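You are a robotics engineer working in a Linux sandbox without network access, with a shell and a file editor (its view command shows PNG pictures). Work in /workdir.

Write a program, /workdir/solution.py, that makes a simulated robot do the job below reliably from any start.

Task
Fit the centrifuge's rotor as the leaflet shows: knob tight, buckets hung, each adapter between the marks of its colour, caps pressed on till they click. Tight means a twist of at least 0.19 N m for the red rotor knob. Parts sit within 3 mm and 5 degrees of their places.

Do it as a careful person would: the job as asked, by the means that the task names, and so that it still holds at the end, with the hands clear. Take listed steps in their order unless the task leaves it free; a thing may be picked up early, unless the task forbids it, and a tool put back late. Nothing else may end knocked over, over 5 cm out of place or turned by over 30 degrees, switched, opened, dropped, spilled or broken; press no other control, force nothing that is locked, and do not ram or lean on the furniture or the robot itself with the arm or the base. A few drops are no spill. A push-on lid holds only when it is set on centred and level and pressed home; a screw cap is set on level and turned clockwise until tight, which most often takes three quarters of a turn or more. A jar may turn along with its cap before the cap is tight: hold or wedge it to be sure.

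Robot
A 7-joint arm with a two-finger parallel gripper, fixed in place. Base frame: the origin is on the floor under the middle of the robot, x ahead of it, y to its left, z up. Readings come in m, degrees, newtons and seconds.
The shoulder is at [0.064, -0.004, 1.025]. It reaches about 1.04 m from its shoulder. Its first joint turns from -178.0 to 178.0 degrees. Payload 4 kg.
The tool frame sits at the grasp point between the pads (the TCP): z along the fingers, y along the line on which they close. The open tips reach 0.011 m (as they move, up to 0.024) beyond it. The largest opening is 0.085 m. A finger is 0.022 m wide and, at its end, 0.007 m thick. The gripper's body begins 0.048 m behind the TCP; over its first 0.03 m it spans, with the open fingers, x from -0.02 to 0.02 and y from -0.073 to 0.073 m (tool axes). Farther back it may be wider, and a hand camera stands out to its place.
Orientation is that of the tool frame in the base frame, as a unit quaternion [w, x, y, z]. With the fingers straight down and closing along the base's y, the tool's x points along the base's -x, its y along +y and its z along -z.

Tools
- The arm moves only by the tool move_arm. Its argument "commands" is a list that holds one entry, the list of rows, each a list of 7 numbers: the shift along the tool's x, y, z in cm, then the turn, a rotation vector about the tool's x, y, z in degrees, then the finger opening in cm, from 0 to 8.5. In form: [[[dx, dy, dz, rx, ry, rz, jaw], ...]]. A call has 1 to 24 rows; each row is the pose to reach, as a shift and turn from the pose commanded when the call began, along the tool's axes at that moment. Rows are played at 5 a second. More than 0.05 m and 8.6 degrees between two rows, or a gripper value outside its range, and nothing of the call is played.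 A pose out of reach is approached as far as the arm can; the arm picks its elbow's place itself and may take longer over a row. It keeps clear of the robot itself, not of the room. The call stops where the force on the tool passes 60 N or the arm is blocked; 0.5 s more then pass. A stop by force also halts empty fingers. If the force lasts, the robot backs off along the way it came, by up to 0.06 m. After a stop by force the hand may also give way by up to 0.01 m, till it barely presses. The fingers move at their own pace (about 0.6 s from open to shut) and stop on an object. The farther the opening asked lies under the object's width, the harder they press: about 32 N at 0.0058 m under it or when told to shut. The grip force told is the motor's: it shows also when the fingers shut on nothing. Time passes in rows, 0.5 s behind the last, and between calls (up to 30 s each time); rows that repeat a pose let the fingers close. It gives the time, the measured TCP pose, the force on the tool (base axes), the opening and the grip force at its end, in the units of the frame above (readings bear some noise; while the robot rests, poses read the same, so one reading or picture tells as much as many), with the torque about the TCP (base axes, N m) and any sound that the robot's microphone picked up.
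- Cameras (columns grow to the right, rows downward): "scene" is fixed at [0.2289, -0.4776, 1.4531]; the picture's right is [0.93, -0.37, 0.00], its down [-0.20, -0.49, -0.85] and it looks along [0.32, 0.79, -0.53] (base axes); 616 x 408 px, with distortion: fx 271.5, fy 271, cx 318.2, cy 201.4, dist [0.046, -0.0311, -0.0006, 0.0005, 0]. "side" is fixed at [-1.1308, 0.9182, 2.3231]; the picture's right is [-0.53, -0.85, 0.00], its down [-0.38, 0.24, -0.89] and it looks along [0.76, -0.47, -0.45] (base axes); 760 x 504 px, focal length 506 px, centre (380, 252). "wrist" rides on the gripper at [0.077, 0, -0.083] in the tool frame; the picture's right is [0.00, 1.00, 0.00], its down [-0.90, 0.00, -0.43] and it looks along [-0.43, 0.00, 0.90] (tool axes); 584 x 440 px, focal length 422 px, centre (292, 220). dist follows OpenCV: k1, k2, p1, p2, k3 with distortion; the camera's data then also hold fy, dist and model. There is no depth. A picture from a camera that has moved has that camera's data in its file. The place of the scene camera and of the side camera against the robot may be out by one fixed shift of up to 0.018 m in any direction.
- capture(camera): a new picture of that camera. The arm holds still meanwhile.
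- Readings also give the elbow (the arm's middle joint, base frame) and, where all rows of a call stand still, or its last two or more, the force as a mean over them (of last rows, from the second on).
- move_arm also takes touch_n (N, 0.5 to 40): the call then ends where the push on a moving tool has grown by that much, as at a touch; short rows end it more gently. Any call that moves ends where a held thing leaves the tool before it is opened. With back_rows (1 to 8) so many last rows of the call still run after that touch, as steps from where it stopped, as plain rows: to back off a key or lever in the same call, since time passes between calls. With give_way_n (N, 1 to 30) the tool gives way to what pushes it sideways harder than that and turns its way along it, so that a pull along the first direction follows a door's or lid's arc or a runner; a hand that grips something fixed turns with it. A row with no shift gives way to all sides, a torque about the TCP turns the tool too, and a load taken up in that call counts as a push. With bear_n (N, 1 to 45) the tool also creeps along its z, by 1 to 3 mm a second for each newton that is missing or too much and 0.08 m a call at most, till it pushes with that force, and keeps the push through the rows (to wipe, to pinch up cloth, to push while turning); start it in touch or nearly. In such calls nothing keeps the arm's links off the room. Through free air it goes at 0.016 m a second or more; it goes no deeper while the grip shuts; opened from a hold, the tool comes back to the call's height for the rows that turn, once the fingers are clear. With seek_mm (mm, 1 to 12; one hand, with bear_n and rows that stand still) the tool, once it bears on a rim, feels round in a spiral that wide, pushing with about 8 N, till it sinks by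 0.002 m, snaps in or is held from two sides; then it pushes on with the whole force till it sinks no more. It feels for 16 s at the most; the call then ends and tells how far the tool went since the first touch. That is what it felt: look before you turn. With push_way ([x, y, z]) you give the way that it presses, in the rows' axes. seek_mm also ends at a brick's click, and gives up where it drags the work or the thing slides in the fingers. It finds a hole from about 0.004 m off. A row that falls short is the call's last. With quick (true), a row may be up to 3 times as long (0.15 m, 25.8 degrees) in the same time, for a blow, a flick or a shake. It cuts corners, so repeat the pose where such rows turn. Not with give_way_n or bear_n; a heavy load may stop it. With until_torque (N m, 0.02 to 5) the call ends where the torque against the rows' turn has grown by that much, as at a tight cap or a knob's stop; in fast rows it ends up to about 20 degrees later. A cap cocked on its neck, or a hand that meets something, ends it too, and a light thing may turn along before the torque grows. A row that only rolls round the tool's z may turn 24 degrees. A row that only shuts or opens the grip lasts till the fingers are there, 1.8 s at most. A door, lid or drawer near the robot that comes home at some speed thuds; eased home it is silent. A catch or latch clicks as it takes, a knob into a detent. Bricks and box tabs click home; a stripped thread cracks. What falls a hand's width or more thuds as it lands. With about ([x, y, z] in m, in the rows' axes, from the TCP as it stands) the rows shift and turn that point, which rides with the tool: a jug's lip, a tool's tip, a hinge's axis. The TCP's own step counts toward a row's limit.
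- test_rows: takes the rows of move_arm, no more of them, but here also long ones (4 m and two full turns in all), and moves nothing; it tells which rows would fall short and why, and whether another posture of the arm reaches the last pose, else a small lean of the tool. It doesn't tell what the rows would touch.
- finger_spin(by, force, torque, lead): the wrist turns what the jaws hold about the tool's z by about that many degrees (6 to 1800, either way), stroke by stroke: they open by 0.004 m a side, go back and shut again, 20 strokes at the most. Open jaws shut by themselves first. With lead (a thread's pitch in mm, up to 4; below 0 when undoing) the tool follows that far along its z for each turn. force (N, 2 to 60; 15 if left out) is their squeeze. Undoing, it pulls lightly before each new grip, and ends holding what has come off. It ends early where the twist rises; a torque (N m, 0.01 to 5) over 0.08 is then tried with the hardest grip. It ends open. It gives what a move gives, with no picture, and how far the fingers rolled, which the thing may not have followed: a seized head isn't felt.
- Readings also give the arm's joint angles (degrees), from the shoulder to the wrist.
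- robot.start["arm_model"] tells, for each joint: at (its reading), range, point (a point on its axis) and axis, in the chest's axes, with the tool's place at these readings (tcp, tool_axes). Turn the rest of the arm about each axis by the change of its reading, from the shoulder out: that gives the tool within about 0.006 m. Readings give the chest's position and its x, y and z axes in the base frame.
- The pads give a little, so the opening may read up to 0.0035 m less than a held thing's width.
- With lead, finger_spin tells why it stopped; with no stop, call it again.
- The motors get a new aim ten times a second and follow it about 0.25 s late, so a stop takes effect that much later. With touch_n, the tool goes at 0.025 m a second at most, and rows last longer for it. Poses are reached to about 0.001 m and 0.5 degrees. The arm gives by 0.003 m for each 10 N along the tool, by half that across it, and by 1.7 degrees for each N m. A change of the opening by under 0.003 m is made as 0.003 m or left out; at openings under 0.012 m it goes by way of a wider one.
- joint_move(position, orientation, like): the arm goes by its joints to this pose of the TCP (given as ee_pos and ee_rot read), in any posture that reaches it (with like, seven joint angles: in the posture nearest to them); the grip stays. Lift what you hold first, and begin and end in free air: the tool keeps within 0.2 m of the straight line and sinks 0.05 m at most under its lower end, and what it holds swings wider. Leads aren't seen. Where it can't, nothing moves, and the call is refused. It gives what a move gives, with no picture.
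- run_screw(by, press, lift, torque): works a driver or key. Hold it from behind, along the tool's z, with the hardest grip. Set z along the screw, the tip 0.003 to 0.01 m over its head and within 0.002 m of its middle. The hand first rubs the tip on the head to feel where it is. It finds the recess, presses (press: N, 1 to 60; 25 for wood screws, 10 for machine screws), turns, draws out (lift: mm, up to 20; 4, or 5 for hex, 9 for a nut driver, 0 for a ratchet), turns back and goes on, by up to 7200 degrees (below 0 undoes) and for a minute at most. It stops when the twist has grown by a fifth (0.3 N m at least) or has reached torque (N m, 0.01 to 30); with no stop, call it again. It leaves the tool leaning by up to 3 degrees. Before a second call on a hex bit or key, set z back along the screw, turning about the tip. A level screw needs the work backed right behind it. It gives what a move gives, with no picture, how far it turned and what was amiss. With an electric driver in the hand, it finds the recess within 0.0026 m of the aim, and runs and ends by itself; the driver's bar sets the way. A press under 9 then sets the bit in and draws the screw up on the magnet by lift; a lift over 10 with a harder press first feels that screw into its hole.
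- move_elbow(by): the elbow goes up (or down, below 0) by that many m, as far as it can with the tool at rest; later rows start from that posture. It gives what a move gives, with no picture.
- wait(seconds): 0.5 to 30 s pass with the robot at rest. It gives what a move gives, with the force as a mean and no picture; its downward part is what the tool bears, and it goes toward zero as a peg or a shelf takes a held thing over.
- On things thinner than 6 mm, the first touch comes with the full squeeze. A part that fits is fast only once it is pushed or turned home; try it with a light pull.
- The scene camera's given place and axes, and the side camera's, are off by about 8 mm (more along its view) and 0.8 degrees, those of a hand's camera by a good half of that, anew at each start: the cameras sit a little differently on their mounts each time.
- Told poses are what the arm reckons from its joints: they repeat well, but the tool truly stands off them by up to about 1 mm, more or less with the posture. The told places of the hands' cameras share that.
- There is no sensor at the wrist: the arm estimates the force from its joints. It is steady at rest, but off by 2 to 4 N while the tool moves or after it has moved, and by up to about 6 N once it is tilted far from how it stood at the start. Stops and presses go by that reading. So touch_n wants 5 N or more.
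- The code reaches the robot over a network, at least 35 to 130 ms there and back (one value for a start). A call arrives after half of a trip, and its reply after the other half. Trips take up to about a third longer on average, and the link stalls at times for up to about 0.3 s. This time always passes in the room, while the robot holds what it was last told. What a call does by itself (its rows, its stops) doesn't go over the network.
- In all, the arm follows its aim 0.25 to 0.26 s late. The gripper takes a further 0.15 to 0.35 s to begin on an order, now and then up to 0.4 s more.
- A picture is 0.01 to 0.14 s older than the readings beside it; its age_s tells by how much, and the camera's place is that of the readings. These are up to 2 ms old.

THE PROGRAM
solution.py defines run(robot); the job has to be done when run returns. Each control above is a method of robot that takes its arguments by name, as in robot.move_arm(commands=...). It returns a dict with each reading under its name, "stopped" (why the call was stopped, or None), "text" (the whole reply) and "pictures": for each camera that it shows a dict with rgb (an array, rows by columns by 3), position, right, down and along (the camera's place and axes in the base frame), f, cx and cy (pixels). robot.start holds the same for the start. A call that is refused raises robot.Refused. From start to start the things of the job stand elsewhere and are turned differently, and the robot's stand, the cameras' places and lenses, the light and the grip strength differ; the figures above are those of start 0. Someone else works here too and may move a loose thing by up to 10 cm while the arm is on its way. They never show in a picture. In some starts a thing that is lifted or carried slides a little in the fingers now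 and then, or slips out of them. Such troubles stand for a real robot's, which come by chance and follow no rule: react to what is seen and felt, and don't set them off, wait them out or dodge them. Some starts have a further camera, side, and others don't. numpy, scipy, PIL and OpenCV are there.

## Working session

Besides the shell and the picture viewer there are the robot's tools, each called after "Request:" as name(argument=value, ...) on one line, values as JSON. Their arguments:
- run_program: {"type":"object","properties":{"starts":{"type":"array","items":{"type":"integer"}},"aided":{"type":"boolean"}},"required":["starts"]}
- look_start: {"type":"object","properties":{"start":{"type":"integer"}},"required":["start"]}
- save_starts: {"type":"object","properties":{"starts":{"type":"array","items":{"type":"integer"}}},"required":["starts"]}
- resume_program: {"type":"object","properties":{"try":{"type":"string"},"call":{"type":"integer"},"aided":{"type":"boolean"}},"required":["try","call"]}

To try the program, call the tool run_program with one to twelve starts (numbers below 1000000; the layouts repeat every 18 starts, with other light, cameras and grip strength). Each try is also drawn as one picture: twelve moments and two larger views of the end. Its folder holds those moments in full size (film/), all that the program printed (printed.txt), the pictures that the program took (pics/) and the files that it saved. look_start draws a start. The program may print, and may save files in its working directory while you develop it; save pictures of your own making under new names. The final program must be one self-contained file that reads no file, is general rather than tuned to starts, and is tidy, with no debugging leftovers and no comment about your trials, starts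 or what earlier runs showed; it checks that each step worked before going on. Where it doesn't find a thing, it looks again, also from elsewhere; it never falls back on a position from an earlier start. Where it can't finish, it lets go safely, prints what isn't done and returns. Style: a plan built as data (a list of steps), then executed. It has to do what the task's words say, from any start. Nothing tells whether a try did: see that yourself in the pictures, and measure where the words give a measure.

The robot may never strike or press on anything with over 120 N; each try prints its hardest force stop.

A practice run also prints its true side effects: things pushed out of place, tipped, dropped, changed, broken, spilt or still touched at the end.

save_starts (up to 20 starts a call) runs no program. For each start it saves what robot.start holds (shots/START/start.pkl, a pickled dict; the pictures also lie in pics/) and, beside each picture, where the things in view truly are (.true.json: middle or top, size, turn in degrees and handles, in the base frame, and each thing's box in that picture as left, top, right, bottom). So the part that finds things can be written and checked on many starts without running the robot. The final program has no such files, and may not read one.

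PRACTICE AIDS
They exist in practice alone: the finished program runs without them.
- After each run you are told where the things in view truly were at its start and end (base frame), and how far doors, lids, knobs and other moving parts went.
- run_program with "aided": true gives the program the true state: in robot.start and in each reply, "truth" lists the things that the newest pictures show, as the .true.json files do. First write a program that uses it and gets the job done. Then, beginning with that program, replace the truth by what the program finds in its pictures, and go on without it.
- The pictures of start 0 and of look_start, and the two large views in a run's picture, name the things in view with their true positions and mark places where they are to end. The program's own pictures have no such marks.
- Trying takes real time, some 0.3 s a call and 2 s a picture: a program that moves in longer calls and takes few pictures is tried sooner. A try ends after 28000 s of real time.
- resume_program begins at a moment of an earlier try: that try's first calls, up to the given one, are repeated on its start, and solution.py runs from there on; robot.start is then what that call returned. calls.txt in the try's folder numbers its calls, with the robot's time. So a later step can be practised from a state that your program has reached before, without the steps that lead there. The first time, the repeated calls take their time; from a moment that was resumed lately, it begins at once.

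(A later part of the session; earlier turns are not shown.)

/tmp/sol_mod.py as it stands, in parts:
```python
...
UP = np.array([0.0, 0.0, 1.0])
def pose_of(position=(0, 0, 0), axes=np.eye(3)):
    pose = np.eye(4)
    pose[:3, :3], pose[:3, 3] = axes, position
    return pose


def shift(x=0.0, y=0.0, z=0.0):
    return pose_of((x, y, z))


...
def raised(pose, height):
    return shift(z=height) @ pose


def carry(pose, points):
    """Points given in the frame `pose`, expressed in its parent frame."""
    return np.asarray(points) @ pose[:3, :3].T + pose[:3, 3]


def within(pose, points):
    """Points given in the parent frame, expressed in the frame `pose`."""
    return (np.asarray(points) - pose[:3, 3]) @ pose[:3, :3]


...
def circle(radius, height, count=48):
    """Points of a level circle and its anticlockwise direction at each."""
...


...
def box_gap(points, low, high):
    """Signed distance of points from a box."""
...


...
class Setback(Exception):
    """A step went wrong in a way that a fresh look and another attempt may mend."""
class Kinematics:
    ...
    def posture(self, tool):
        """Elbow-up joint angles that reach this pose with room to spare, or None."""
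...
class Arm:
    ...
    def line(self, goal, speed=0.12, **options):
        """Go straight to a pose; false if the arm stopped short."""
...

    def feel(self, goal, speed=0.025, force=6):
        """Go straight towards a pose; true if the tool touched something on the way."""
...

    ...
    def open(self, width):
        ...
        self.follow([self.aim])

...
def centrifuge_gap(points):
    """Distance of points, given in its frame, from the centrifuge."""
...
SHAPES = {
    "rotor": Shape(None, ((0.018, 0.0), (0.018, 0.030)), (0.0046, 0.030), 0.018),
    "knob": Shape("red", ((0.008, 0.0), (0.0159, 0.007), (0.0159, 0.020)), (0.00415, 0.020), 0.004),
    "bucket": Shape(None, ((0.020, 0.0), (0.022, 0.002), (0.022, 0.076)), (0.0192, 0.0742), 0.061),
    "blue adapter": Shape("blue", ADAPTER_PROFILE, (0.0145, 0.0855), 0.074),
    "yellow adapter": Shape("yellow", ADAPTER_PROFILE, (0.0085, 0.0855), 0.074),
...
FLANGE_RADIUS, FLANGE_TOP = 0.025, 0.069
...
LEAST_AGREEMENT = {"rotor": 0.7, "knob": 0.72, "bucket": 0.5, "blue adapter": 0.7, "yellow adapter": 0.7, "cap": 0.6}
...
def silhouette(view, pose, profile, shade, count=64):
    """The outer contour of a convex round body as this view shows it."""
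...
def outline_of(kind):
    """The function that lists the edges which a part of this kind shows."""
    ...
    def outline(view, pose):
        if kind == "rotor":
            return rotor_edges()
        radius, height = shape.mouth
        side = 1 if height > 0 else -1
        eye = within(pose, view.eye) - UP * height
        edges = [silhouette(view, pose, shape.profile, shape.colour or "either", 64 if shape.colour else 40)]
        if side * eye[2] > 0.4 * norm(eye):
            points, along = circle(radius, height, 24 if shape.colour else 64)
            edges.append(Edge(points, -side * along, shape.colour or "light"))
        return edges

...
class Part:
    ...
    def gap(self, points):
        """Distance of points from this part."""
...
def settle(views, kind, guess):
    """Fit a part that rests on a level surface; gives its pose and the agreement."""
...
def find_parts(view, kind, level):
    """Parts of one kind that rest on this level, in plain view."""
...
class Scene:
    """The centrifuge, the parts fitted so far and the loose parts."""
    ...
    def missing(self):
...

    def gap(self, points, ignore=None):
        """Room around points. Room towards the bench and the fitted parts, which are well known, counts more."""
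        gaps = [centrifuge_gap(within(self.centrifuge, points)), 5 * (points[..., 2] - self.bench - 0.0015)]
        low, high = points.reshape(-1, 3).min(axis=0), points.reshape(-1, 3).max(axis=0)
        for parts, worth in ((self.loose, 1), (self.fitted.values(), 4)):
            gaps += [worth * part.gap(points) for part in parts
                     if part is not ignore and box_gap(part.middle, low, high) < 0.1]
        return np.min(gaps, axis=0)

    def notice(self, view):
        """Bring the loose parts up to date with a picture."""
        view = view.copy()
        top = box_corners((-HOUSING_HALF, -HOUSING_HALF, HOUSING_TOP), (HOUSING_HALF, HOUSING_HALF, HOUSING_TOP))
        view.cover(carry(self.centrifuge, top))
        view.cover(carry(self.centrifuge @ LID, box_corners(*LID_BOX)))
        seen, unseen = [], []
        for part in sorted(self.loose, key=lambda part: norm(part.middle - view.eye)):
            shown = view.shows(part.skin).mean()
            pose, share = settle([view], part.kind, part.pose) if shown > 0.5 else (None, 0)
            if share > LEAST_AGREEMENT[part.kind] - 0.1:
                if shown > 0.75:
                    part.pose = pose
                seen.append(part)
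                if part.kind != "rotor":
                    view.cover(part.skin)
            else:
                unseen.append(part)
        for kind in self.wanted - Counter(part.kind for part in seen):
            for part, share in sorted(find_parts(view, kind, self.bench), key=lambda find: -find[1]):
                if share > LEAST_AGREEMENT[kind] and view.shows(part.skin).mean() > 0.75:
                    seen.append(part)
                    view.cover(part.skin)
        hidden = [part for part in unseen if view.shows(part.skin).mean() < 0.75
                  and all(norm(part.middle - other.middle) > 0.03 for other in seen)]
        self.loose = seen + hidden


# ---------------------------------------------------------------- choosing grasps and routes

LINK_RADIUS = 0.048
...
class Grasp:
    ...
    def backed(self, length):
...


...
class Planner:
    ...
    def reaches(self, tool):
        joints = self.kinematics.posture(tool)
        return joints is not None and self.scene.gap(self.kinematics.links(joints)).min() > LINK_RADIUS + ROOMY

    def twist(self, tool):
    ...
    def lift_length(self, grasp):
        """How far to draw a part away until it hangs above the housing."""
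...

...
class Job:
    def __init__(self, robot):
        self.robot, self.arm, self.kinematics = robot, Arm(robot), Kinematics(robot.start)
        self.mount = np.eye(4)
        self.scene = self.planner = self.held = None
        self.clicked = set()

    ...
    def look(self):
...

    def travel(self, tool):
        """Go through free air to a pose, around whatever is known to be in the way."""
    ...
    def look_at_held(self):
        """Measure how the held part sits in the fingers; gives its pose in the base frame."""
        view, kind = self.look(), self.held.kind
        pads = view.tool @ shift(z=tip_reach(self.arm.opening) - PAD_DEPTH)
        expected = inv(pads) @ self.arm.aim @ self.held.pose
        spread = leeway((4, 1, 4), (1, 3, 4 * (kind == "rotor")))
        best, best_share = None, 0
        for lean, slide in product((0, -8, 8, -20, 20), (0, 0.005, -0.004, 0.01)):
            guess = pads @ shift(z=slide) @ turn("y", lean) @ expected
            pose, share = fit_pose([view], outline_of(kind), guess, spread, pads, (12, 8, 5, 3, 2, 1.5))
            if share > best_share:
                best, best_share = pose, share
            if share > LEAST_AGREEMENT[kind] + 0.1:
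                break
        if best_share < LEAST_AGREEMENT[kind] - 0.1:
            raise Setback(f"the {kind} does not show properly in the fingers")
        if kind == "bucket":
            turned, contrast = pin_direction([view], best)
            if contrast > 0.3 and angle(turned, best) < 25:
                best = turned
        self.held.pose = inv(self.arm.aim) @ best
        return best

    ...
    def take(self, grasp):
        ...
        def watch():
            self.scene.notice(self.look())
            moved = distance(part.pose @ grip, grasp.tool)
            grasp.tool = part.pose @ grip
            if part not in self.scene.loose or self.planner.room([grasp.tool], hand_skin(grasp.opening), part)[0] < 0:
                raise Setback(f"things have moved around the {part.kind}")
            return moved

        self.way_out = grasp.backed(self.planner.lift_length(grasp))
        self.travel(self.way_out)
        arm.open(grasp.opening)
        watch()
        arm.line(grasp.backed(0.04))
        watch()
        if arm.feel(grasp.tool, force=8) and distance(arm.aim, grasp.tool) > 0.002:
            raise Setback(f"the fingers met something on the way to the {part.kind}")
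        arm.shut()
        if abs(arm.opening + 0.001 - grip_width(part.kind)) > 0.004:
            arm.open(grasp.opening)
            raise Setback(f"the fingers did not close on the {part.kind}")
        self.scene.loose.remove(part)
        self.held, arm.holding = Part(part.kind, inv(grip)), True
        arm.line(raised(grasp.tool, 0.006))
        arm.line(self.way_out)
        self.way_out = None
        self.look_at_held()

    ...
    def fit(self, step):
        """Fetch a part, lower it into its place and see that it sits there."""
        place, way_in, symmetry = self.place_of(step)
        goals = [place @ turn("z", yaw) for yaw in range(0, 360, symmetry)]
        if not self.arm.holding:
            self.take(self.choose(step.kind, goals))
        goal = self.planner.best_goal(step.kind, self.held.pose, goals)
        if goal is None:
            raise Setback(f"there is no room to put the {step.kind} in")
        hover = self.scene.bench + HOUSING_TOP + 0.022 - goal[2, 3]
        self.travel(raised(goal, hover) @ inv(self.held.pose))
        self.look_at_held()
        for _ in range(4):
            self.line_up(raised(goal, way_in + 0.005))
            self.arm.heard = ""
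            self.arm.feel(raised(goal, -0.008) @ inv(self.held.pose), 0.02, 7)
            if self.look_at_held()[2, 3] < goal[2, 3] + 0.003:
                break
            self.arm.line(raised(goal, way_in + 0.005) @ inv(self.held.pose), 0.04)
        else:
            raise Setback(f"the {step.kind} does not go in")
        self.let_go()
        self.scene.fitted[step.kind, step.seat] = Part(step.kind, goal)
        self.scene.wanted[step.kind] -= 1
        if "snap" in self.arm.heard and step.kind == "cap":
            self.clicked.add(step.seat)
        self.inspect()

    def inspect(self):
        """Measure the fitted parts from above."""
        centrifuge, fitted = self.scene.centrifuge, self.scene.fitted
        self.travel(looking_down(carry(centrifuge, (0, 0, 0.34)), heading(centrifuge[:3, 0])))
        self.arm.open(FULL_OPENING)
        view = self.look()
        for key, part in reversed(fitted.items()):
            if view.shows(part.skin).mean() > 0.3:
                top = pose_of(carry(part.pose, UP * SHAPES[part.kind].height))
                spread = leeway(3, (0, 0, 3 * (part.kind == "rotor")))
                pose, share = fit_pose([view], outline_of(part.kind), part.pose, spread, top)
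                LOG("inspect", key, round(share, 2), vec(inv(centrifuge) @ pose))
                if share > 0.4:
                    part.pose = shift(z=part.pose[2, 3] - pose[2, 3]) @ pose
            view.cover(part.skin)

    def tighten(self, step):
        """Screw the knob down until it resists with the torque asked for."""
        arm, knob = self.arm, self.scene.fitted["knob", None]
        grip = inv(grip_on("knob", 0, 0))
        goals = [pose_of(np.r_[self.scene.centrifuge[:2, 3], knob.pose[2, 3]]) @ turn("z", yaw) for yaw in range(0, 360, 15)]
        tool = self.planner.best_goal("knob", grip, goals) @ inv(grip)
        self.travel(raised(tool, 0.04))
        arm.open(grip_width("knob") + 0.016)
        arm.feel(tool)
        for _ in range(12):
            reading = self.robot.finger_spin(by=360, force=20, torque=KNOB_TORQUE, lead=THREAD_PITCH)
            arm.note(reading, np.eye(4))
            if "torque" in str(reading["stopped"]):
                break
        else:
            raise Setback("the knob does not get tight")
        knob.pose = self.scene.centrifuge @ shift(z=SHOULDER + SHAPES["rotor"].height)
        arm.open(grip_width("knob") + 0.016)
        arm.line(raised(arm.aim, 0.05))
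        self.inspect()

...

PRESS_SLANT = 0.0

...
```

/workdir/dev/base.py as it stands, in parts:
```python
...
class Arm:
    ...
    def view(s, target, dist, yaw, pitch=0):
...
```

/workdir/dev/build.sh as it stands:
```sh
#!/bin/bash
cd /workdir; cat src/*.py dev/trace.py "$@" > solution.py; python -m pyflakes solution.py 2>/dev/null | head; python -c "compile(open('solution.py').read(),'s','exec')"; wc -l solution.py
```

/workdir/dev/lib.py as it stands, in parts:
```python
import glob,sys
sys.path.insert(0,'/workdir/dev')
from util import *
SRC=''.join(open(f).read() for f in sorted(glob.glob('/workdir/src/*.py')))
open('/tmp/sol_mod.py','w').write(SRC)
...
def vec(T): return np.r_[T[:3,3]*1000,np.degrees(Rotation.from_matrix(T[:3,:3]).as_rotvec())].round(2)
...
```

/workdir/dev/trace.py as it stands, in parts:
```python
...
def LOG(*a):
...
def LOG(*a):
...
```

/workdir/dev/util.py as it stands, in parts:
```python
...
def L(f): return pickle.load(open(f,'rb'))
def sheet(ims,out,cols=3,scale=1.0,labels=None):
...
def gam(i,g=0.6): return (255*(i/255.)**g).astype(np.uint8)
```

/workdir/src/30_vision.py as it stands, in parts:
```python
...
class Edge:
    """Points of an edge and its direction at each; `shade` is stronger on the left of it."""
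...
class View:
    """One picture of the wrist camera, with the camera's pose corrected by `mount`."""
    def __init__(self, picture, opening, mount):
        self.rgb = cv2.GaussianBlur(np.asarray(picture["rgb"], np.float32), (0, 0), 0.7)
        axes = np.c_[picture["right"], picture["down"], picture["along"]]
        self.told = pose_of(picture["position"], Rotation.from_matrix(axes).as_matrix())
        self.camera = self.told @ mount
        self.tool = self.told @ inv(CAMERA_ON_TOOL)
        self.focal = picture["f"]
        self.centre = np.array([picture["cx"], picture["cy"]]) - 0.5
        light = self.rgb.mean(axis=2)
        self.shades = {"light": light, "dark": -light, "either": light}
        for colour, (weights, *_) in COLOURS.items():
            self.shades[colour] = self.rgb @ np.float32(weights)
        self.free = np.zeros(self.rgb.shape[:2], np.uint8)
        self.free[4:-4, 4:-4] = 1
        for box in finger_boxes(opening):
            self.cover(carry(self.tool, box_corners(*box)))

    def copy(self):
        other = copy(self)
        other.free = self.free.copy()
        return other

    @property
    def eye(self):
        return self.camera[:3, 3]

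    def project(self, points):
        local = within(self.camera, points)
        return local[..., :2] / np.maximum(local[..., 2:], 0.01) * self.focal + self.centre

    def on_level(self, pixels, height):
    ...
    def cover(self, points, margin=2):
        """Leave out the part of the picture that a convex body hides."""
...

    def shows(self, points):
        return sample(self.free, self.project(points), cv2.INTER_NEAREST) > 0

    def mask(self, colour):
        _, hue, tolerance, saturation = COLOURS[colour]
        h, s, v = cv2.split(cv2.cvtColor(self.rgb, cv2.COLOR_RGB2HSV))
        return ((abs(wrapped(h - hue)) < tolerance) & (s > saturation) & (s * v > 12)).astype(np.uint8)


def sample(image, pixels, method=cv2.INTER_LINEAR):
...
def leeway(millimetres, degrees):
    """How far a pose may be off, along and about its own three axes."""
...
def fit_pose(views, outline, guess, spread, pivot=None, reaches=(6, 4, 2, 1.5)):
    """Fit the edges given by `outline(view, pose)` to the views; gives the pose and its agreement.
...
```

Request:
run_program(starts=[0], aided=true)

```text
start 0: the program ran to its end; ended at 575 s after 210 calls; force stops 0; side effects: spin adapter2 is still touched; picture: runs/009_start0/film.png
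truly, at the start (base frame, m): rotor middle [0.313, 0.303, 0.755], turned 81.0 degrees; rotor bucket middle [0.55, -0.043, 0.778], turned -59.0 degrees; yellow tube adapter middle [0.486, 0.4, 0.783], turned 22.0 degrees; rotor bucket middle [0.584, -0.119, 0.778], turned -47.0 degrees; blue tube adapter middle [0.531, 0.463, 0.783], turned -49.0 degrees; rotor bucket middle [0.609, 0.023, 0.778], turned -42.0 degrees; yellow tube adapter middle [0.397, 0.509, 0.783], turned -61.0 degrees; rotor bucket middle [0.672, -0.065, 0.778], turned -42.0 degrees; blue tube adapter middle [0.331, 0.541, 0.783], turned -64.0 degrees; red rotor knob middle [0.212, 0.402, 0.75], turned -38.0 degrees; green bucket cap middle [0.736, 0.054, 0.753], turned -47.0 degrees; green bucket cap middle [0.832, 0.0, 0.753], turned 119.0 degrees; green bucket cap middle [0.684, -0.23, 0.753], turned 175.0 degrees; green bucket cap middle [0.72, -0.131, 0.753], turned -109.0 degrees; swing-out centrifuge lid middle [0.672, 0.279, 1.038], turned to 115.0 degrees (shut 0.0, open 115.0)
truly, at the end (base frame, m): rotor middle [0.525, 0.164, 0.847], turned 128.0 degrees; rotor bucket middle [0.487, 0.213, 0.828], turned -53.0 degrees; yellow tube adapter middle [0.486, 0.4, 0.783], turned 22.0 degrees; rotor bucket middle [0.574, 0.201, 0.828], turned -142.0 degrees; blue tube adapter middle [0.531, 0.463, 0.783], turned -49.0 degrees; rotor bucket middle [0.477, 0.125, 0.828], turned 38.0 degrees; yellow tube adapter middle [0.564, 0.115, 0.837], turned -106.0 degrees; rotor bucket middle [0.564, 0.115, 0.828], turned -52.0 degrees; blue tube adapter middle [0.331, 0.541, 0.783], turned -64.0 degrees; red rotor knob middle [0.524, 0.164, 0.872], turned -86.0 degrees; green bucket cap middle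 [0.736, 0.054, 0.753], turned -47.0 degrees; green bucket cap middle [0.832, 0.0, 0.753], turned 119.0 degrees; green bucket cap middle [0.684, -0.23, 0.753], turned 175.0 degrees; green bucket cap middle [0.72, -0.131, 0.753], turned -109.0 degrees; swing-out centrifuge lid middle [0.672, 0.279, 1.038], turned to 115.0 degrees (shut 0.0, open 115.0)
truly, parts that move: swing-out centrifuge lid turns from 0 (shut) to 115 (open) degrees: 115 at the start, 115 to 115 on the way, 115 at the end
set the rotor on the spindle: the fingers did not close on the rotor
set the rotor on the spindle: a move was refused: it found no way there; nothing moved
put a yellow adapter into bucket 1: the yellow adapter does not show properly in the fingers
put a yellow adapter into bucket 1: there is no free way to a pose
put a yellow adapter into bucket 1: there is no free way to a pose
put a yellow adapter into bucket 1: there is no free way to a pose
Not done: put a yellow adapter into bucket 1
calls 210 cpu 46
```

```bash
cd /workdir && grep -v "capture\|loose" runs/009_start0/log.txt | cut -c1-190 | sed -n '10,100p'; echo ...; grep -v "capture\|loose" runs/009_start0/log.txt | cut -c1-190 | tail -22 | head -16
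```

```text
STEP set the rotor on the spindle
   grasp rotor [-81. 240.  15.] merit 12.0 lean 0 twist 1 open 0.052 away [0. 0. 1.]
17 joint_move  t 47.9 [0.3129, 0.3025, 0.9513] F [1.2, -0.6, -0.4] M -0.12 w 0.0853 q [48, 18, -2, 104, 1, 58, 1]  
18 move_arm  t 49.3 [0.3129, 0.3026, 0.9513] F [0.8, -0.7, -0.6] M -0.12 w 0.0518 q [48, 18, -2, 104, 0, 58, 1]  
20 move_arm  t 51.5 [0.3118, 0.3021, 0.8193] F [-1.6, -0.9, 0.7] M -0.05 w 0.0518 q [48, 31, -2, 114, 2, 35, 0]  
22 move_arm {'touch_n': 8} t 54.1 [0.3123, 0.3025, 0.7794] F [-2.1, -0.8, -1.0] M 0.03 w 0.0518 q [48, 36, -2, 116, 2, 28, 0]  
23 move_arm  t 55.7 [0.3124, 0.3025, 0.7799] F [-1.3, -0.7, 0.7] M 0.01 w 0.0 q [48, 36, -2, 116, 2, 28, 0]  
24 move_arm  t 57.3 [0.3123, 0.3024, 0.7799] F [-1.0, -0.4, -1.3] M 0.04 w 0.0529 q [48, 36, -2, 116, 2, 28, 0]  
PRINT set the rotor on the spindle: the fingers did not close on the rotor
25 move_arm  t 59.5 [0.3127, 0.3023, 0.9518] F [-0.2, -0.5, 0.9] M -0.06 w 0.0529 q [48, 18, -2, 104, 0, 58, 2]  
26 move_arm  t 60.6 [0.3127, 0.3025, 0.9518] F [-0.2, -0.7, 1.2] M -0.06 w 0.0853 q [49, 18, -2, 104, 0, 58, 2]  
27 joint_move  t 62.9 [0.3121, 0.3793, 1.1321] F [0.4, -0.5, 0.4] M 0.03 w 0.0853 q [60, 3, -3, 93, 12, 61, -29]  
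29 joint_move  t 68.4 [0.682, -0.0938, 1.1315] F [-0.3, -0.2, 1.2] M 0.1 w 0.0853 q [-20, 34, -1, 50, -20, 82, 56]  
STEP set the rotor on the spindle
   grasp rotor [-81. 240.  15.] merit -1.7 lean 40 twist 60 open 0.052 away [-0.64  0.1   0.77]
   grasp rotor [-14. 262.  15.] None
PRINT set the rotor on the spindle: a move was refused: it found no way there; nothing moved
32 move_arm  t 99.4 [0.2512, 0.2532, 0.9842] F [-0.2, -1.2, 0.6] M 0.18 w 0.0853 q [39, 9, -56, 128, 52, 64, -126]  
33 move_arm  t 101.1 [0.1608, 0.325, 0.9528] F [0.9, -1.1, 0.4] M 0.21 w 0.0853 q [69, 30, -50, 114, 52, 84, -154]  
34 move_arm  t 102.7 [0.1604, 0.326, 0.953] F [0.8, -1.6, 1.3] M 0.18 w 0.0853 q [69, 30, -50, 114, 52, 85, -153]  
35 joint_move  t 109.7 [0.3131, 0.3794, 1.1317] F [1.5, -1.9, -0.4] M 0.12 w 0.0853 q [55, 3, -9, 93, 13, 61, -29]  
37 joint_move  t 115.2 [0.6825, -0.0935, 1.1324] F [0.4, 0.0, 0.7] M 0.04 w 0.0853 q [-20, 34, -3, 49, -20, 82, 56]  
STEP set the rotor on the spindle
   grasp rotor [-14. 263.  15.] merit 12.0 lean 0 twist 2 open 0.052 away [0. 0. 1.]
39 joint_move  t 119.9 [0.3512, 0.3616, 0.9516] F [-0.1, -0.4, 0.1] M -0.07 w 0.0853 q [50, 26, -2, 91, 1, 63, 2]  
40 move_arm  t 121.1 [0.3512, 0.3616, 0.9514] F [-0.1, -0.3, 0.4] M -0.08 w 0.0526 q [50, 26, -2, 91, 1, 63, 2]  
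42 move_arm  t 123.1 [0.3513, 0.3613, 0.82] F [-0.7, -1.1, 0.7] M -0.12 w 0.0526 q [50, 37, -2, 101, 2, 42, 1]  
44 move_arm {'touch_n': 8} t 125.6 [0.3514, 0.3619, 0.7802] F [-0.7, -1.6, 1.1] M 0.01 w 0.0526 q [50, 41, -2, 102, 2, 37, 1]  
45 move_arm  t 127.5 [0.3514, 0.3618, 0.78] F [-0.6, -0.5, 0.4] M -0.01 w 0.036 q [50, 41, -2, 102, 2, 37, 0]  
46 move_arm  t 128.3 [0.3515, 0.3624, 0.7851] F [-0.5, -0.3, -3.7] M 0.01 w 0.036 q [50, 41, -2, 102, 2, 37, 0]  
47 move_arm  t 130.3 [0.3516, 0.3618, 0.9526] F [-1.6, -1.0, -2.5] M -0.09 w 0.036 q [50, 26, -1, 91, 0, 63, 2]  
   held rotor in cf [ -14.   262.6  173.3   -0.     0.1 -135.2] in hand [ 0.3  0.1 24.4] [0.  0.1]
49 joint_move  t 135.0 [0.5245, 0.1633, 0.9508] F [0.5, 1.5, -1.6] M -0.07 w 0.036 q [18, 29, -1, 86, 1, 65, 78]  
   held rotor in cf [  0.1  -0.6 171.1  -0.   -0.3 -90.2] in hand [-0.2  0.4 25.2] [ 0.2 -0.2]
51 move_arm  t 136.3 [0.524, 0.1634, 0.9184] F [-0.5, -1.0, -2.1] M 0.04 w 0.036 q [18, 32, -2, 88, 1, 60, 78]  
   held rotor in cf [ -0.1  -0.1 139.    0.    0.1 -89.8] in hand [-0.4  0.4 25.3] [ 0.1 -0.2]
53 move_arm {'touch_n': 7} t 139.9 [0.5241, 0.1636, 0.8718] F [-1.3, -1.1, -1.6] M 0.03 w 0.036 q [18, 35, -2, 92, 1, 53, 78]  stopped in row 14: the force on the tool changed by as much 
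   held rotor in cf [  0.   -0.1  92.6  -0.1   0.1 -89.8] in hand [-0.2  0.3 25.1] [0.3 0. ]
55 move_arm  t 141.2 [0.5244, 0.1636, 0.872] F [-1.1, -1.2, 0.9] M 0.04 w 0.0443 q [18, 35, -2, 92, 1, 53, 78]  
56 move_arm  t 142.4 [0.5236, 0.1636, 0.922] F [-2.0, -0.5, 0.1] M -0.08 w 0.0443 q [18, 31, -3, 88, 1, 61, 78]  
57 joint_move  t 144.9 [0.4978, 0.1427, 0.9718] F [-1.3, -0.3, 0.1] M -0.01 w 0.0443 q [12, 12, 2, 115, -23, 33, 45]  
58 move_arm  t 146.8 [0.4976, 0.1429, 0.9716] F [-1.3, -0.3, 0.1] M -0.01 w 0.0853 q [12, 12, 2, 115, -23, 33, 45]  
inspect ('rotor', None) 0.88 [  0.4  -0.3  92.2  -0.    0.  -89.8]
STEP set the knob on the stud
   grasp knob [-99. 381.  10.] merit 12.0 lean 0 twist 1 open 0.048 away [0. 0. 1.]
60 joint_move  t 150.8 [0.2111, 0.4024, 0.938] F [-0.5, 0.5, -0.8] M 0.03 w 0.085 q [68, 23, -2, 99, 1, 58, 0]  
61 move_arm  t 152.2 [0.2113, 0.4024, 0.938] F [-0.5, 0.5, -0.9] M 0.03 w 0.0479 q [68, 23, -2, 99, 1, 58, 0]  
63 move_arm  t 154.2 [0.2117, 0.4025, 0.8059] F [1.0, -1.5, 1.9] M 0.0 w 0.0479 q [69, 35, -1, 108, 1, 37, 0]  
65 move_arm {'touch_n': 8} t 156.6 [0.212, 0.4024, 0.7663] F [-0.4, -1.4, 1.0] M -0.03 w 0.0479 q [69, 40, -1, 109, 2, 31, -1]  
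66 move_arm  t 158.4 [0.2119, 0.4025, 0.7664] F [-0.4, -1.4, 1.1] M -0.03 w 0.0313 q [69, 40, -1, 109, 2, 31, -1]  
67 move_arm  t 159.2 [0.2118, 0.402, 0.7716] F [0.0, -1.3, 0.2] M -0.08 w 0.0313 q [69, 39, -1, 109, 2, 32, -1]  
68 move_arm  t 161.3 [0.2121, 0.4022, 0.9381] F [-0.7, -1.0, -0.8] M -0.1 w 0.0313 q [68, 23, -2, 99, 1, 58, 0]  
   held knob in cf [-98.5 380.4 173.    0.5  -0.4 -38. ] in hand [ 0.5  0.5 16.1] [-0.6 -0. ]
70 joint_move  t 164.5 [0.5243, 0.1635, 0.9376] F [-0.5, -0.7, -0.2] M -0.13 w 0.0313 q [20, 31, 1, 86, 0, 64, -1]  
   held knob in cf [  0.4  -0.6 171.9   0.1  -0.4 -90. ] in hand [ 1.   0.9 16.2] [-1.  -0.1]
72 move_arm  t 165.8 [0.5233, 0.1639, 0.9044] F [-1.1, 0.5, -0.7] M -0.04 w 0.0313 q [20, 33, 1, 88, -1, 60, -1]  
   held knob in cf [ -0.1   1.4 139.3  -0.    0.2 -90. ] in hand [ 0.5 -0.4 15.9] [-0.8 -0. ]
74 move_arm  t 166.6 [0.5243, 0.1639, 0.9045] F [-1.8, 0.0, -0.6] M -0.03 w 0.0313 q [20, 33, 1, 88, -1, 60, 0]  
   held knob in cf [  0.4   0.1 139.4  -0.1   0.2 -90. ] in hand [ 0.9 -0.7 15.6] [-0.6 -0. ]
76 move_arm {'touch_n': 7} t 168.2 [0.5245, 0.1637, 0.8959] F [-1.1, -1.3, 1.0] M 0.0 w 0.0313 q [20, 33, 1, 89, 0, 58, -1]  stopped in row 4: the force on the tool changed by as much a
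   held knob in cf [  1.1  -0.3 131.2   0.3  -1.  -89.7] in hand [ 0.9 -0.1 15.6] [-1.5 -0. ]
78 move_arm  t 169.4 [0.524, 0.1628, 0.896] F [-1.0, -0.8, 0.4] M -0.06 w 0.04 q [20, 33, 1, 90, 0, 58, -1]  
79 move_arm  t 170.6 [0.5241, 0.1628, 0.946] F [-1.0, -2.1, -1.4] M -0.06 w 0.04 q [20, 30, 1, 85, 0, 65, -1]  
80 joint_move  t 173.7 [0.4973, 0.1428, 0.9718] F [-1.6, -0.1, -1.8] M 0.0 w 0.04 q [7, 12, -4, 115, -20, 32, 42]  
81 move_arm  t 175.3 [0.4974, 0.143, 0.9716] F [-1.6, -0.1, -1.9] M 0.01 w 0.0853 q [7, 12, -4, 114, -20, 32, 42]  
inspect ('knob', None) 1.0 [  0.2   0.1 129.8   0.    0.  -90. ]
inspect ('rotor', None) 1.0 [  0.5  -0.3  92.3  -0.   -0.  -89.8]
STEP tighten the knob
83 joint_move  t 178.6 [0.5246, 0.1638, 0.936] F [-1.0, 1.0, -1.0] M -0.06 w 0.0853 q [19, 30, 0, 87, 0, 63, -4]  
84 move_arm  t 179.8 [0.5245, 0.1637, 0.9361] F [-0.9, 0.6, -0.2] M -0.06 w 0.0482 q [19, 30, 0, 87, 0, 63, -4]  
85 move_arm {'touch_n': 6} t 182.2 [0.5246, 0.1638, 0.8962] F [-1.3, -2.2, -0.7] M 0.0 w 0.0482 q [19, 33, 0, 90, 0, 57, -4]  
86 finger_spin {'by': 360, 'force': 20, 'torque': 0.3, 'lead': 1.25} t 205.7 [0.5241, 0.1638, 0.8951] F [-0.1, -0.3, 0.4] M -0.05 w 0.0468 q [47, 39, 45, 91, -30, 63, -159]  
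87 finger_spin {'by': 360, 'force': 20, 'torque': 0.3, 'lead': 1.25} t 239.5 [0.5238, 0.1637, 0.8937] F [0.5, -1.3, -0.2] M -0.09 w 0.0461 q [46, 38, 44, 91, -30, 63, -159]  
88 finger_spin {'by': 360, 'force': 20, 'torque': 0.3, 'lead': 1.25} t 272.5 [0.5239, 0.1638, 0.8928] F [-1.1, -2.4, 1.4] M -0.04 w 0.0461 q [46, 38, 43, 92, -29, 62, -159]  
89 finger_spin {'by': 360, 'force': 20, 'torque': 0.3, 'lead': 1.25} t 305.1 [0.5241, 0.1639, 0.8916] F [0.3, -0.1, 0.3] M 0.07 w 0.0461 q [46, 38, 44, 92, -30, 62, -160]  
90 finger_spin {'by': 360, 'force': 20, 'torque': 0.3, 'lead': 1.25} t 337.7 [0.5239, 0.1639, 0.8909] F [-1.8, -0.3, 0.8] M -0.14 w 0.0461 q [47, 38, 45, 92, -29, 62, -160]  
91 finger_spin {'by': 360, 'force': 20, 'torque': 0.3, 'lead': 1.25} t 378.7 [0.5238, 0.1637, 0.8907] F [0.4, -0.5, 0.0] M 0.03 w 0.0472 q [37, 35, 28, 92, -18, 57, -105]  the twist at the w
92 move_arm  t 379.5 [0.5238, 0.1638, 0.8908] F [0.4, -0.7, 0.1] M 0.03 w 0.0472 q [37, 35, 28, 92, -18, 57, -105]  
93 move_arm  t 380.6 [0.5235, 0.1636, 0.9412] F [-1.5, -2.0, -1.1] M -0.1 w 0.0472 q [38, 31, 29, 88, -16, 65, -106]  
94 joint_move  t 389.0 [0.4977, 0.1433, 0.9714] F [0.7, 0.4, -1.0] M 0.11 w 0.0472 q [8, 12, -3, 115, -20, 32, 42]  
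95 move_arm  t 390.4 [0.4977, 0.1433, 0.9715] F [0.6, 0.4, -1.0] M 0.11 w 0.0853 q [8, 12, -3, 115, -20, 32, 42]  
inspect ('knob', None) 1.0 [  0.2   0.  122.3  -0.    0.    0. ]
inspect ('rotor', None) 1.0 [  0.5  -0.4  92.6  -0.    0.  -89.8]
STEP hang bucket 1
   grasp bucket [ -20. -163.   38.] merit 6.2 lean 10 twist 54 open 0.066 away [0. 0. 1.]
   grasp bucket [-107. -178.   38.] merit 7.6 lean 0 twist 43 open 0.066 away [0. 0. 1.]
   grasp bucket [-127. -260.   38.] merit 12.0 lean 0 twist 5 open 0.066 away [0. 0. 1.]
   grasp bucket [ -24. -272.   38.] merit 12.0 lean 0 twist 4 open 0.066 away [0. 0. 1.]
97 joint_move  t 398.2 [0.6734, -0.0655, 0.9927] F [-0.8, -0.2, 0.0] M 0.06 w 0.0853 q [-6, 46, 1, 47, -1, 87, 4]  
98 move_arm  t 399.6 [0.6734, -0.0655, 0.9927] F [-0.9, -0.6, -0.1] M 0.06 w 0.0659 q [-6, 46, 1, 47, -1, 87, 4]  
100 move_arm  t 401.5 [0.6739, -0.0651, 0.861] F [-2.4, 0.3, -1.1] M -0.02 w 0.0659 q [-6, 51, 1, 61, -1, 68, 6]  
...
195 move_arm  t 555.8 [0.3969, 0.5084, 0.8748] F [-0.7, -0.4, 0.5] M 0.04 w 0.0533 q [56, 49, 0, 62, 0, 69, 4]  
197 move_arm {'touch_n': 8} t 558.6 [0.3971, 0.509, 0.8358] F [-0.9, 1.0, -0.1] M 0.05 w 0.0533 q [56, 52, -1, 65, 1, 64, 3]  
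198 move_arm  t 560.5 [0.3971, 0.5089, 0.8358] F [-0.7, 1.1, 0.0] M 0.04 w 0.0367 q [56, 52, -1, 65, 1, 64, 3]  
199 move_arm  t 561.2 [0.3972, 0.5094, 0.8421] F [-0.5, 0.5, -0.5] M -0.08 w 0.0367 q [56, 51, -1, 64, 1, 64, 3]  
200 move_arm  t 563.4 [0.3968, 0.5092, 1.0078] F [-0.7, -0.5, 0.5] M 0.0 w 0.0367 q [56, 45, -1, 46, 1, 89, 3]  
   held yellow adapter in cf [112.3 351.4 172.7   0.2   0.5 -38. ] in hand [ 0.3 -0.4 52.8] [0.2 0.5]
202 joint_move  t 564.6 [0.3786, 0.4815, 1.0386] F [0.3, 0.3, 0.3] M -0.02 w 0.0367 q [56, 39, -2, 52, 1, 89, 3]  
203 joint_move  t 567.3 [0.5642, 0.1144, 1.0073] F [-0.4, 2.2, 0.3] M -0.03 w 0.0367 q [13, 30, 0, 73, 0, 77, 2]  
   held yellow adapter in cf [  1.5 -63.4 172.    0.2  -0.2 -83. ] in hand [ 0.3  0.2 52.9] [0.  0.6]
205 move_arm  t 568.8 [0.564, 0.1156, 0.9662] F [-0.3, 0.5, 1.4] M -0.01 w 0.0367 q [13, 32, 0, 78, 0, 70, 2]  
   held yellow adapter in cf [  2.4 -62.4 130.7   0.3  -0.2 -83. ] in hand [ 0.7 -0.5 53.2] [-0.2  0.8]
207 move_arm  t 569.7 [0.5639, 0.1155, 0.9662] F [-1.2, 0.0, 0.8] M -0.04 w 0.0367 q [14, 32, 0, 78, 0, 70, 2]  
   held yellow adapter in cf [  1.7 -63.1 130.6  -0.3   0.  -83. ] in hand [ 1.1 -0.5 53.6] [-0.1  0.6]
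209 move_arm {'touch_n': 7} t 574.9 [0.5636, 0.1149, 0.8895] F [-1.5, 0.0, 3.5] M 0.03 w 0.0367 q [13, 36, 0, 85, 1, 58, 2]  stopped in row 22: the force on the tool changed by as much 
PRINT put a yellow adapter into bucket 1: the yellow adapter does not show properly in the fingers
STEP put a yellow adapter into bucket 1
```

```bash
cd /workdir && cat > dev/ed.py <<'E'
import glob
def _find(old):
    fs=[f for f in sorted(glob.glob('/workdir/src/*.py')) if old in open(f).read()]
    assert len(fs)==1 and open(fs[0]).read().count(old)==1,(fs,old)
    return fs[0],open(fs[0]).read()
def rep(old,new):
    f,s=_find(old); open(f,'w').write(s.replace(old,new))
def span(a,b,new):
    f,s=_find(a); i=s.index(a); j=s.index(b,i+1) if b else len(s); open(f,'w').write(s[:i]+new+s[j:])
E
python - <<'E'
import sys; sys.path.insert(0,'/workdir/dev')
from ed import *
span('    def copy(self):','    @property','''    def among(self, gap):
        """A copy that knows what hides what; `gap` gives the distance of points from the things around."""
        other = copy(self)
        other.free, other.gap = self.free.copy(), gap
        return other

''')
rep('''        self.free = np.zeros(self.rgb.shape[:2], np.uint8)
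''','''        self.free, self.gap = np.zeros(self.rgb.shape[:2], np.uint8), None
''')
span('    def shows(self','    def mask','''    def shows(self, points):
        shown = sample(self.free, self.project(points), cv2.INTER_NEAREST) > 0
        if self.gap and points.ndim == 2:
            rays = (self.eye - points) / norm(self.eye - points, axis=1, keepdims=True)
            lengths = np.geomspace(0.002, norm(self.eye - points[0]), 28)
            shown &= self.gap(points + rays * lengths[:, None, None]).min(axis=0) > 0
        return shown

''')
rep('''        edges = [silhouette(view, pose, shape.profile, shape.colour or "either", 64 if shape.colour else 40)]
''','''        edges = [silhouette(view, pose, shape.profile, shape.colour or "either", 64 if shape.colour else 40)]
        if kind == "bucket" and eye[2] > 0.88 * norm(eye):
            edges = [Edge(*circle(FLANGE_RADIUS, FLANGE_TOP - 0.001), "light")]
''')
span('    def gap(self, points, ignore=None):',None,'''    def gap(self, points, ignore=None):
        """Room around points. Room towards the bench and the fitted parts, which are well known, counts more."""
        gaps = [centrifuge_gap(within(self.centrifuge, points)), 5 * (points[..., 2] - self.bench - 0.001)]
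        low, high = points.reshape(-1, 3).min(axis=0), points.reshape(-1, 3).max(axis=0)
        for parts, worth in ((self.loose, 1), (self.fitted.values(), 4)):
            gaps += [worth * part.gap(points) for part in parts
                     if part is not ignore and box_gap(part.middle, low, high) < 0.1]
        return np.min(gaps, axis=0)

    def sight(self, view, part=None):
        """The view, knowing what may hide this part."""
        return view.among(lambda points: self.gap(points, part))

    def notice(self, view):
        """Bring the loose parts up to date with a picture: confirm, strike off, then search for the rest."""
        seen, hidden = [], []
        for part in self.loose:
            sight = self.sight(view, part)
            shown = sight.shows(part.skin).mean()
            pose, share = settle([sight], part.kind, part.pose) if shown > 0.5 else (None, 0)
            if share > LEAST_AGREEMENT[part.kind] - 0.1:
                part.pose = pose if shown > 0.7 else part.pose
                seen.append(part)
            elif shown < 0.7:
                hidden.append(part)
        self.loose = seen
        for kind in self.missing():
            sight = self.sight(view)
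            for part in seen:
                if part.kind == kind:
                    sight.cover(part.skin)
            for part, share in sorted(find_parts(sight, kind, self.bench), key=lambda find: -find[1]):
                if share > LEAST_AGREEMENT[kind] and sight.shows(part.skin).mean() > 0.7:
                    self.loose.append(part)
        self.loose += [part for part in hidden if self.missing()[part.kind]
                       and all(norm(part.middle - other.middle) > 0.03 for other in self.loose)]


''')
rep('''        view, kind = self.look(), self.held.kind
''','''        view, kind = self.scene.sight(self.look()), self.held.kind
''')
rep('''            raise Setback(f"the fingers met something on the way to the {part.kind}")
''','''            raise Setback(f"the fingers met something on the way to the {part.kind}")
        if watch() > 0.0015:
            arm.feel(grasp.tool)
''')
rep('''        self.travel(raised(goal, hover) @ inv(self.held.pose))
''','''        self.travel(raised(goal, hover) @ inv(self.held.pose))
        self.way_out = self.arm.aim
''')
rep('''        self.way_out = grasp.backed(self.planner.lift_length(grasp))
        self.travel(self.way_out)
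''','''        self.travel(grasp.backed(self.planner.lift_length(grasp)))
        self.way_out = arm.aim
''')
rep('''        arm.line(self.way_out)
        self.way_out = None
        self.look_at_held()''','''        arm.line(self.way_out)
        self.look_at_held()''')
rep('''        joints = self.kinematics.posture(tool)
        if joints is None:
''','''        joints, self.way_out = self.kinematics.posture(tool), None
        if joints is None:
''')
rep('self.scene = self.planner = self.held = None','self.scene = self.planner = self.held = self.way_out = None')
span('''        for key, part in reversed(fitted.items()):''','    def tighten','''        for key, part in fitted.items():
            sight = self.scene.sight(view, part)
            top = pose_of(carry(part.pose, UP * SHAPES[part.kind].height))
            spread = leeway(3, (0, 0, 3 * (part.kind == "rotor")))
            pose, share = fit_pose([sight], outline_of(part.kind), part.pose, spread, top)
            LOG("   inspect", key, round(share, 2), vec(inv(centrifuge) @ pose))
            if share > 0.4:
                part.pose = shift(z=part.pose[2, 3] - pose[2, 3]) @ pose

''')
rep('PRESS_SLANT = 0.0','PRESS_SLANT = 0.12')
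E
cat >> dev/lib.py <<'E'
def W(f):
    """view + scene from a traced run"""
    d=L(f); d['rgb']=cv2.imdecode(d['rgb'],1); v=View(d,d['w'],d['mount']); v.d=d; v.name=f.split('/')[-1][:-4]
    s=d['scene']; v.scene=None
    if s:
        sc=v.scene=Scene(s['centrifuge'],Counter(s['wanted']).elements()); sc.loose=[Part(*p) for p in s['loose']]; sc.fitted={k:Part(*p) for k,p in s['fitted'].items()}; sc.clear_spots=s['clear_spots']
    return v
E
cat > dev/show.py <<'E'
import sys; sys.path.insert(0,'/workdir/dev')
from lib import *
ims=[];lab=[];run=None
for a in sys.argv[1:]:
    if '_' in a: run=a; continue
    v=W(f'/workdir/runs/{run}/{int(a):04d}.pkl'); ims.append(gam(v.d['rgb'],.8)); lab.append(run+' '+a)
sheet(ims,'/workdir/v/a.png',min(3,len(ims)),1.0,lab)
E
dev/build.sh
```

```text
1385 solution.py
```

Request:
run_program(starts=[3,5], aided=true)

```text
start 3: the program ran to its end; ended at 821 s after 439 calls; force stops 0; side effects: none; picture: runs/010_start3/film.png
truly, at the start (base frame, m): rotor middle [0.3, 0.433, 0.755], turned 142.0 degrees; rotor bucket middle [0.565, 0.058, 0.778], turned 87.0 degrees; yellow tube adapter middle [0.435, 0.492, 0.783], turned -59.0 degrees; rotor bucket middle [0.614, -0.022, 0.778], turned -58.0 degrees; blue tube adapter middle [0.394, 0.544, 0.783], turned 134.0 degrees; rotor bucket middle [0.643, 0.119, 0.778], turned 123.0 degrees; yellow tube adapter middle [0.345, 0.651, 0.783], turned -58.0 degrees; rotor bucket middle [0.689, 0.06, 0.778], turned -43.0 degrees; blue tube adapter middle [0.234, 0.561, 0.783], turned -54.0 degrees; red rotor knob middle [0.129, 0.486, 0.75], turned 94.0 degrees; green bucket cap middle [0.71, 0.175, 0.753], turned 8.0 degrees; green bucket cap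 middle [0.817, 0.117, 0.753], turned -53.0 degrees; green bucket cap middle [0.655, -0.114, 0.753], turned -58.0 degrees; green bucket cap middle [0.778, -0.03, 0.753], turned -76.0 degrees
truly, at the end (base frame, m): rotor middle [0.506, 0.284, 0.847], turned 130.0 degrees; rotor bucket middle [0.554, 0.324, 0.828], turned 39.0 degrees; yellow tube adapter middle [0.467, 0.333, 0.837], turned -118.0 degrees; rotor bucket middle [0.467, 0.332, 0.828], turned -51.0 degrees; blue tube adapter middle [0.459, 0.245, 0.837], turned 105.0 degrees; rotor bucket middle [0.546, 0.237, 0.828], turned 130.0 degrees; yellow tube adapter middle [0.546, 0.237, 0.837], turned -106.0 degrees; rotor bucket middle [0.459, 0.245, 0.828], turned 40.0 degrees; blue tube adapter middle [0.554, 0.324, 0.837], turned 125.0 degrees; red rotor knob middle [0.506, 0.284, 0.872], turned 49.0 degrees; green bucket cap middle [0.459, 0.245, 0.873], turned 53.0 degrees; green bucket cap middle [0.554, 0.324, 0.873], turned -63.0 degrees; green bucket cap middle [0.467, 0.332, 0.873], turned 17.0 degrees; green bucket cap middle [0.546, 0.237, 0.873], turned -67.0 degrees; swing-out centrifuge lid middle [0.648, 0.406, 1.038], turned to 115.0 degrees (shut 0.0, open 115.0)
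truly, parts that move: swing-out centrifuge lid turns from 0 (shut) to 115 (open) degrees: 115 at the start, 115 to 115 on the way, 115 at the end
set a cap on bucket 3: the part slipped out of the fingers
Done.
calls 439 cpu 53

start 5: the program ran to its end; ended at 388 s after 129 calls; force stops 0; side effects: spin bucket1 is still touched; picture: runs/010_start5/film.png
truly, at the start (base frame, m): rotor middle [0.229, 0.437, 0.755], turned 35.0 degrees; rotor bucket middle [0.472, 0.044, 0.778], turned -57.0 degrees; rotor bucket middle [0.536, -0.026, 0.778], turned -50.0 degrees; blue tube adapter middle [0.373, 0.643, 0.783], turned 55.0 degrees; rotor bucket middle [0.548, 0.141, 0.778], turned -61.0 degrees; yellow tube adapter middle [0.275, 0.679, 0.783], turned -46.0 degrees; rotor bucket middle [0.605, 0.061, 0.778], turned -18.0 degrees; blue tube adapter middle [0.161, 0.614, 0.783], turned -76.0 degrees; red rotor knob middle [0.095, 0.535, 0.75], turned -74.0 degrees; green bucket cap middle [0.685, 0.252, 0.753], turned 34.0 degrees; green bucket cap middle [0.69, 0.124, 0.753], turned -40.0 degrees; green bucket cap middle [0.622, -0.059, 0.753], turned -42.0 degrees; green bucket cap middle [0.766, 0.035, 0.753], turned -46.0 degrees; swing-out centrifuge lid middle [0.587, 0.429, 1.038], turned to 115.0 degrees (shut 0.0, open 115.0)
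truly, at the end (base frame, m): rotor middle [0.444, 0.308, 0.847], turned -50.0 degrees; rotor bucket middle [0.485, 0.262, 0.828], turned -49.0 degrees; rotor bucket middle [0.537, -0.025, 0.95], turned -52.0 degrees; blue tube adapter middle [0.373, 0.643, 0.783], turned 55.0 degrees; rotor bucket middle [0.548, 0.141, 0.778], turned -61.0 degrees; yellow tube adapter middle [0.275, 0.679, 0.783], turned -46.0 degrees; rotor bucket middle [0.605, 0.061, 0.778], turned -18.0 degrees; blue tube adapter middle [0.161, 0.614, 0.783], turned -76.0 degrees; red rotor knob middle [0.444, 0.308, 0.872], turned -121.0 degrees; green bucket cap middle [0.69, 0.124, 0.753], turned -40.0 degrees; green bucket cap middle [0.622, -0.059, 0.753], turned -42.0 degrees; green bucket cap middle [0.766, 0.035, 0.753], turned -46.0 degrees
truly, parts that move: swing-out centrifuge lid turns from 0 (shut) to 115 (open) degrees: 115 at the start, 115 to 115 on the way, 115 at the end
hang bucket 2: there is no room to put the bucket in
hang bucket 2: there is no room to put the bucket in
hang bucket 2: there is no room to put the bucket in
hang bucket 2: there is no room to put the bucket in
Not done: hang bucket 2
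calls 129 cpu 19
```

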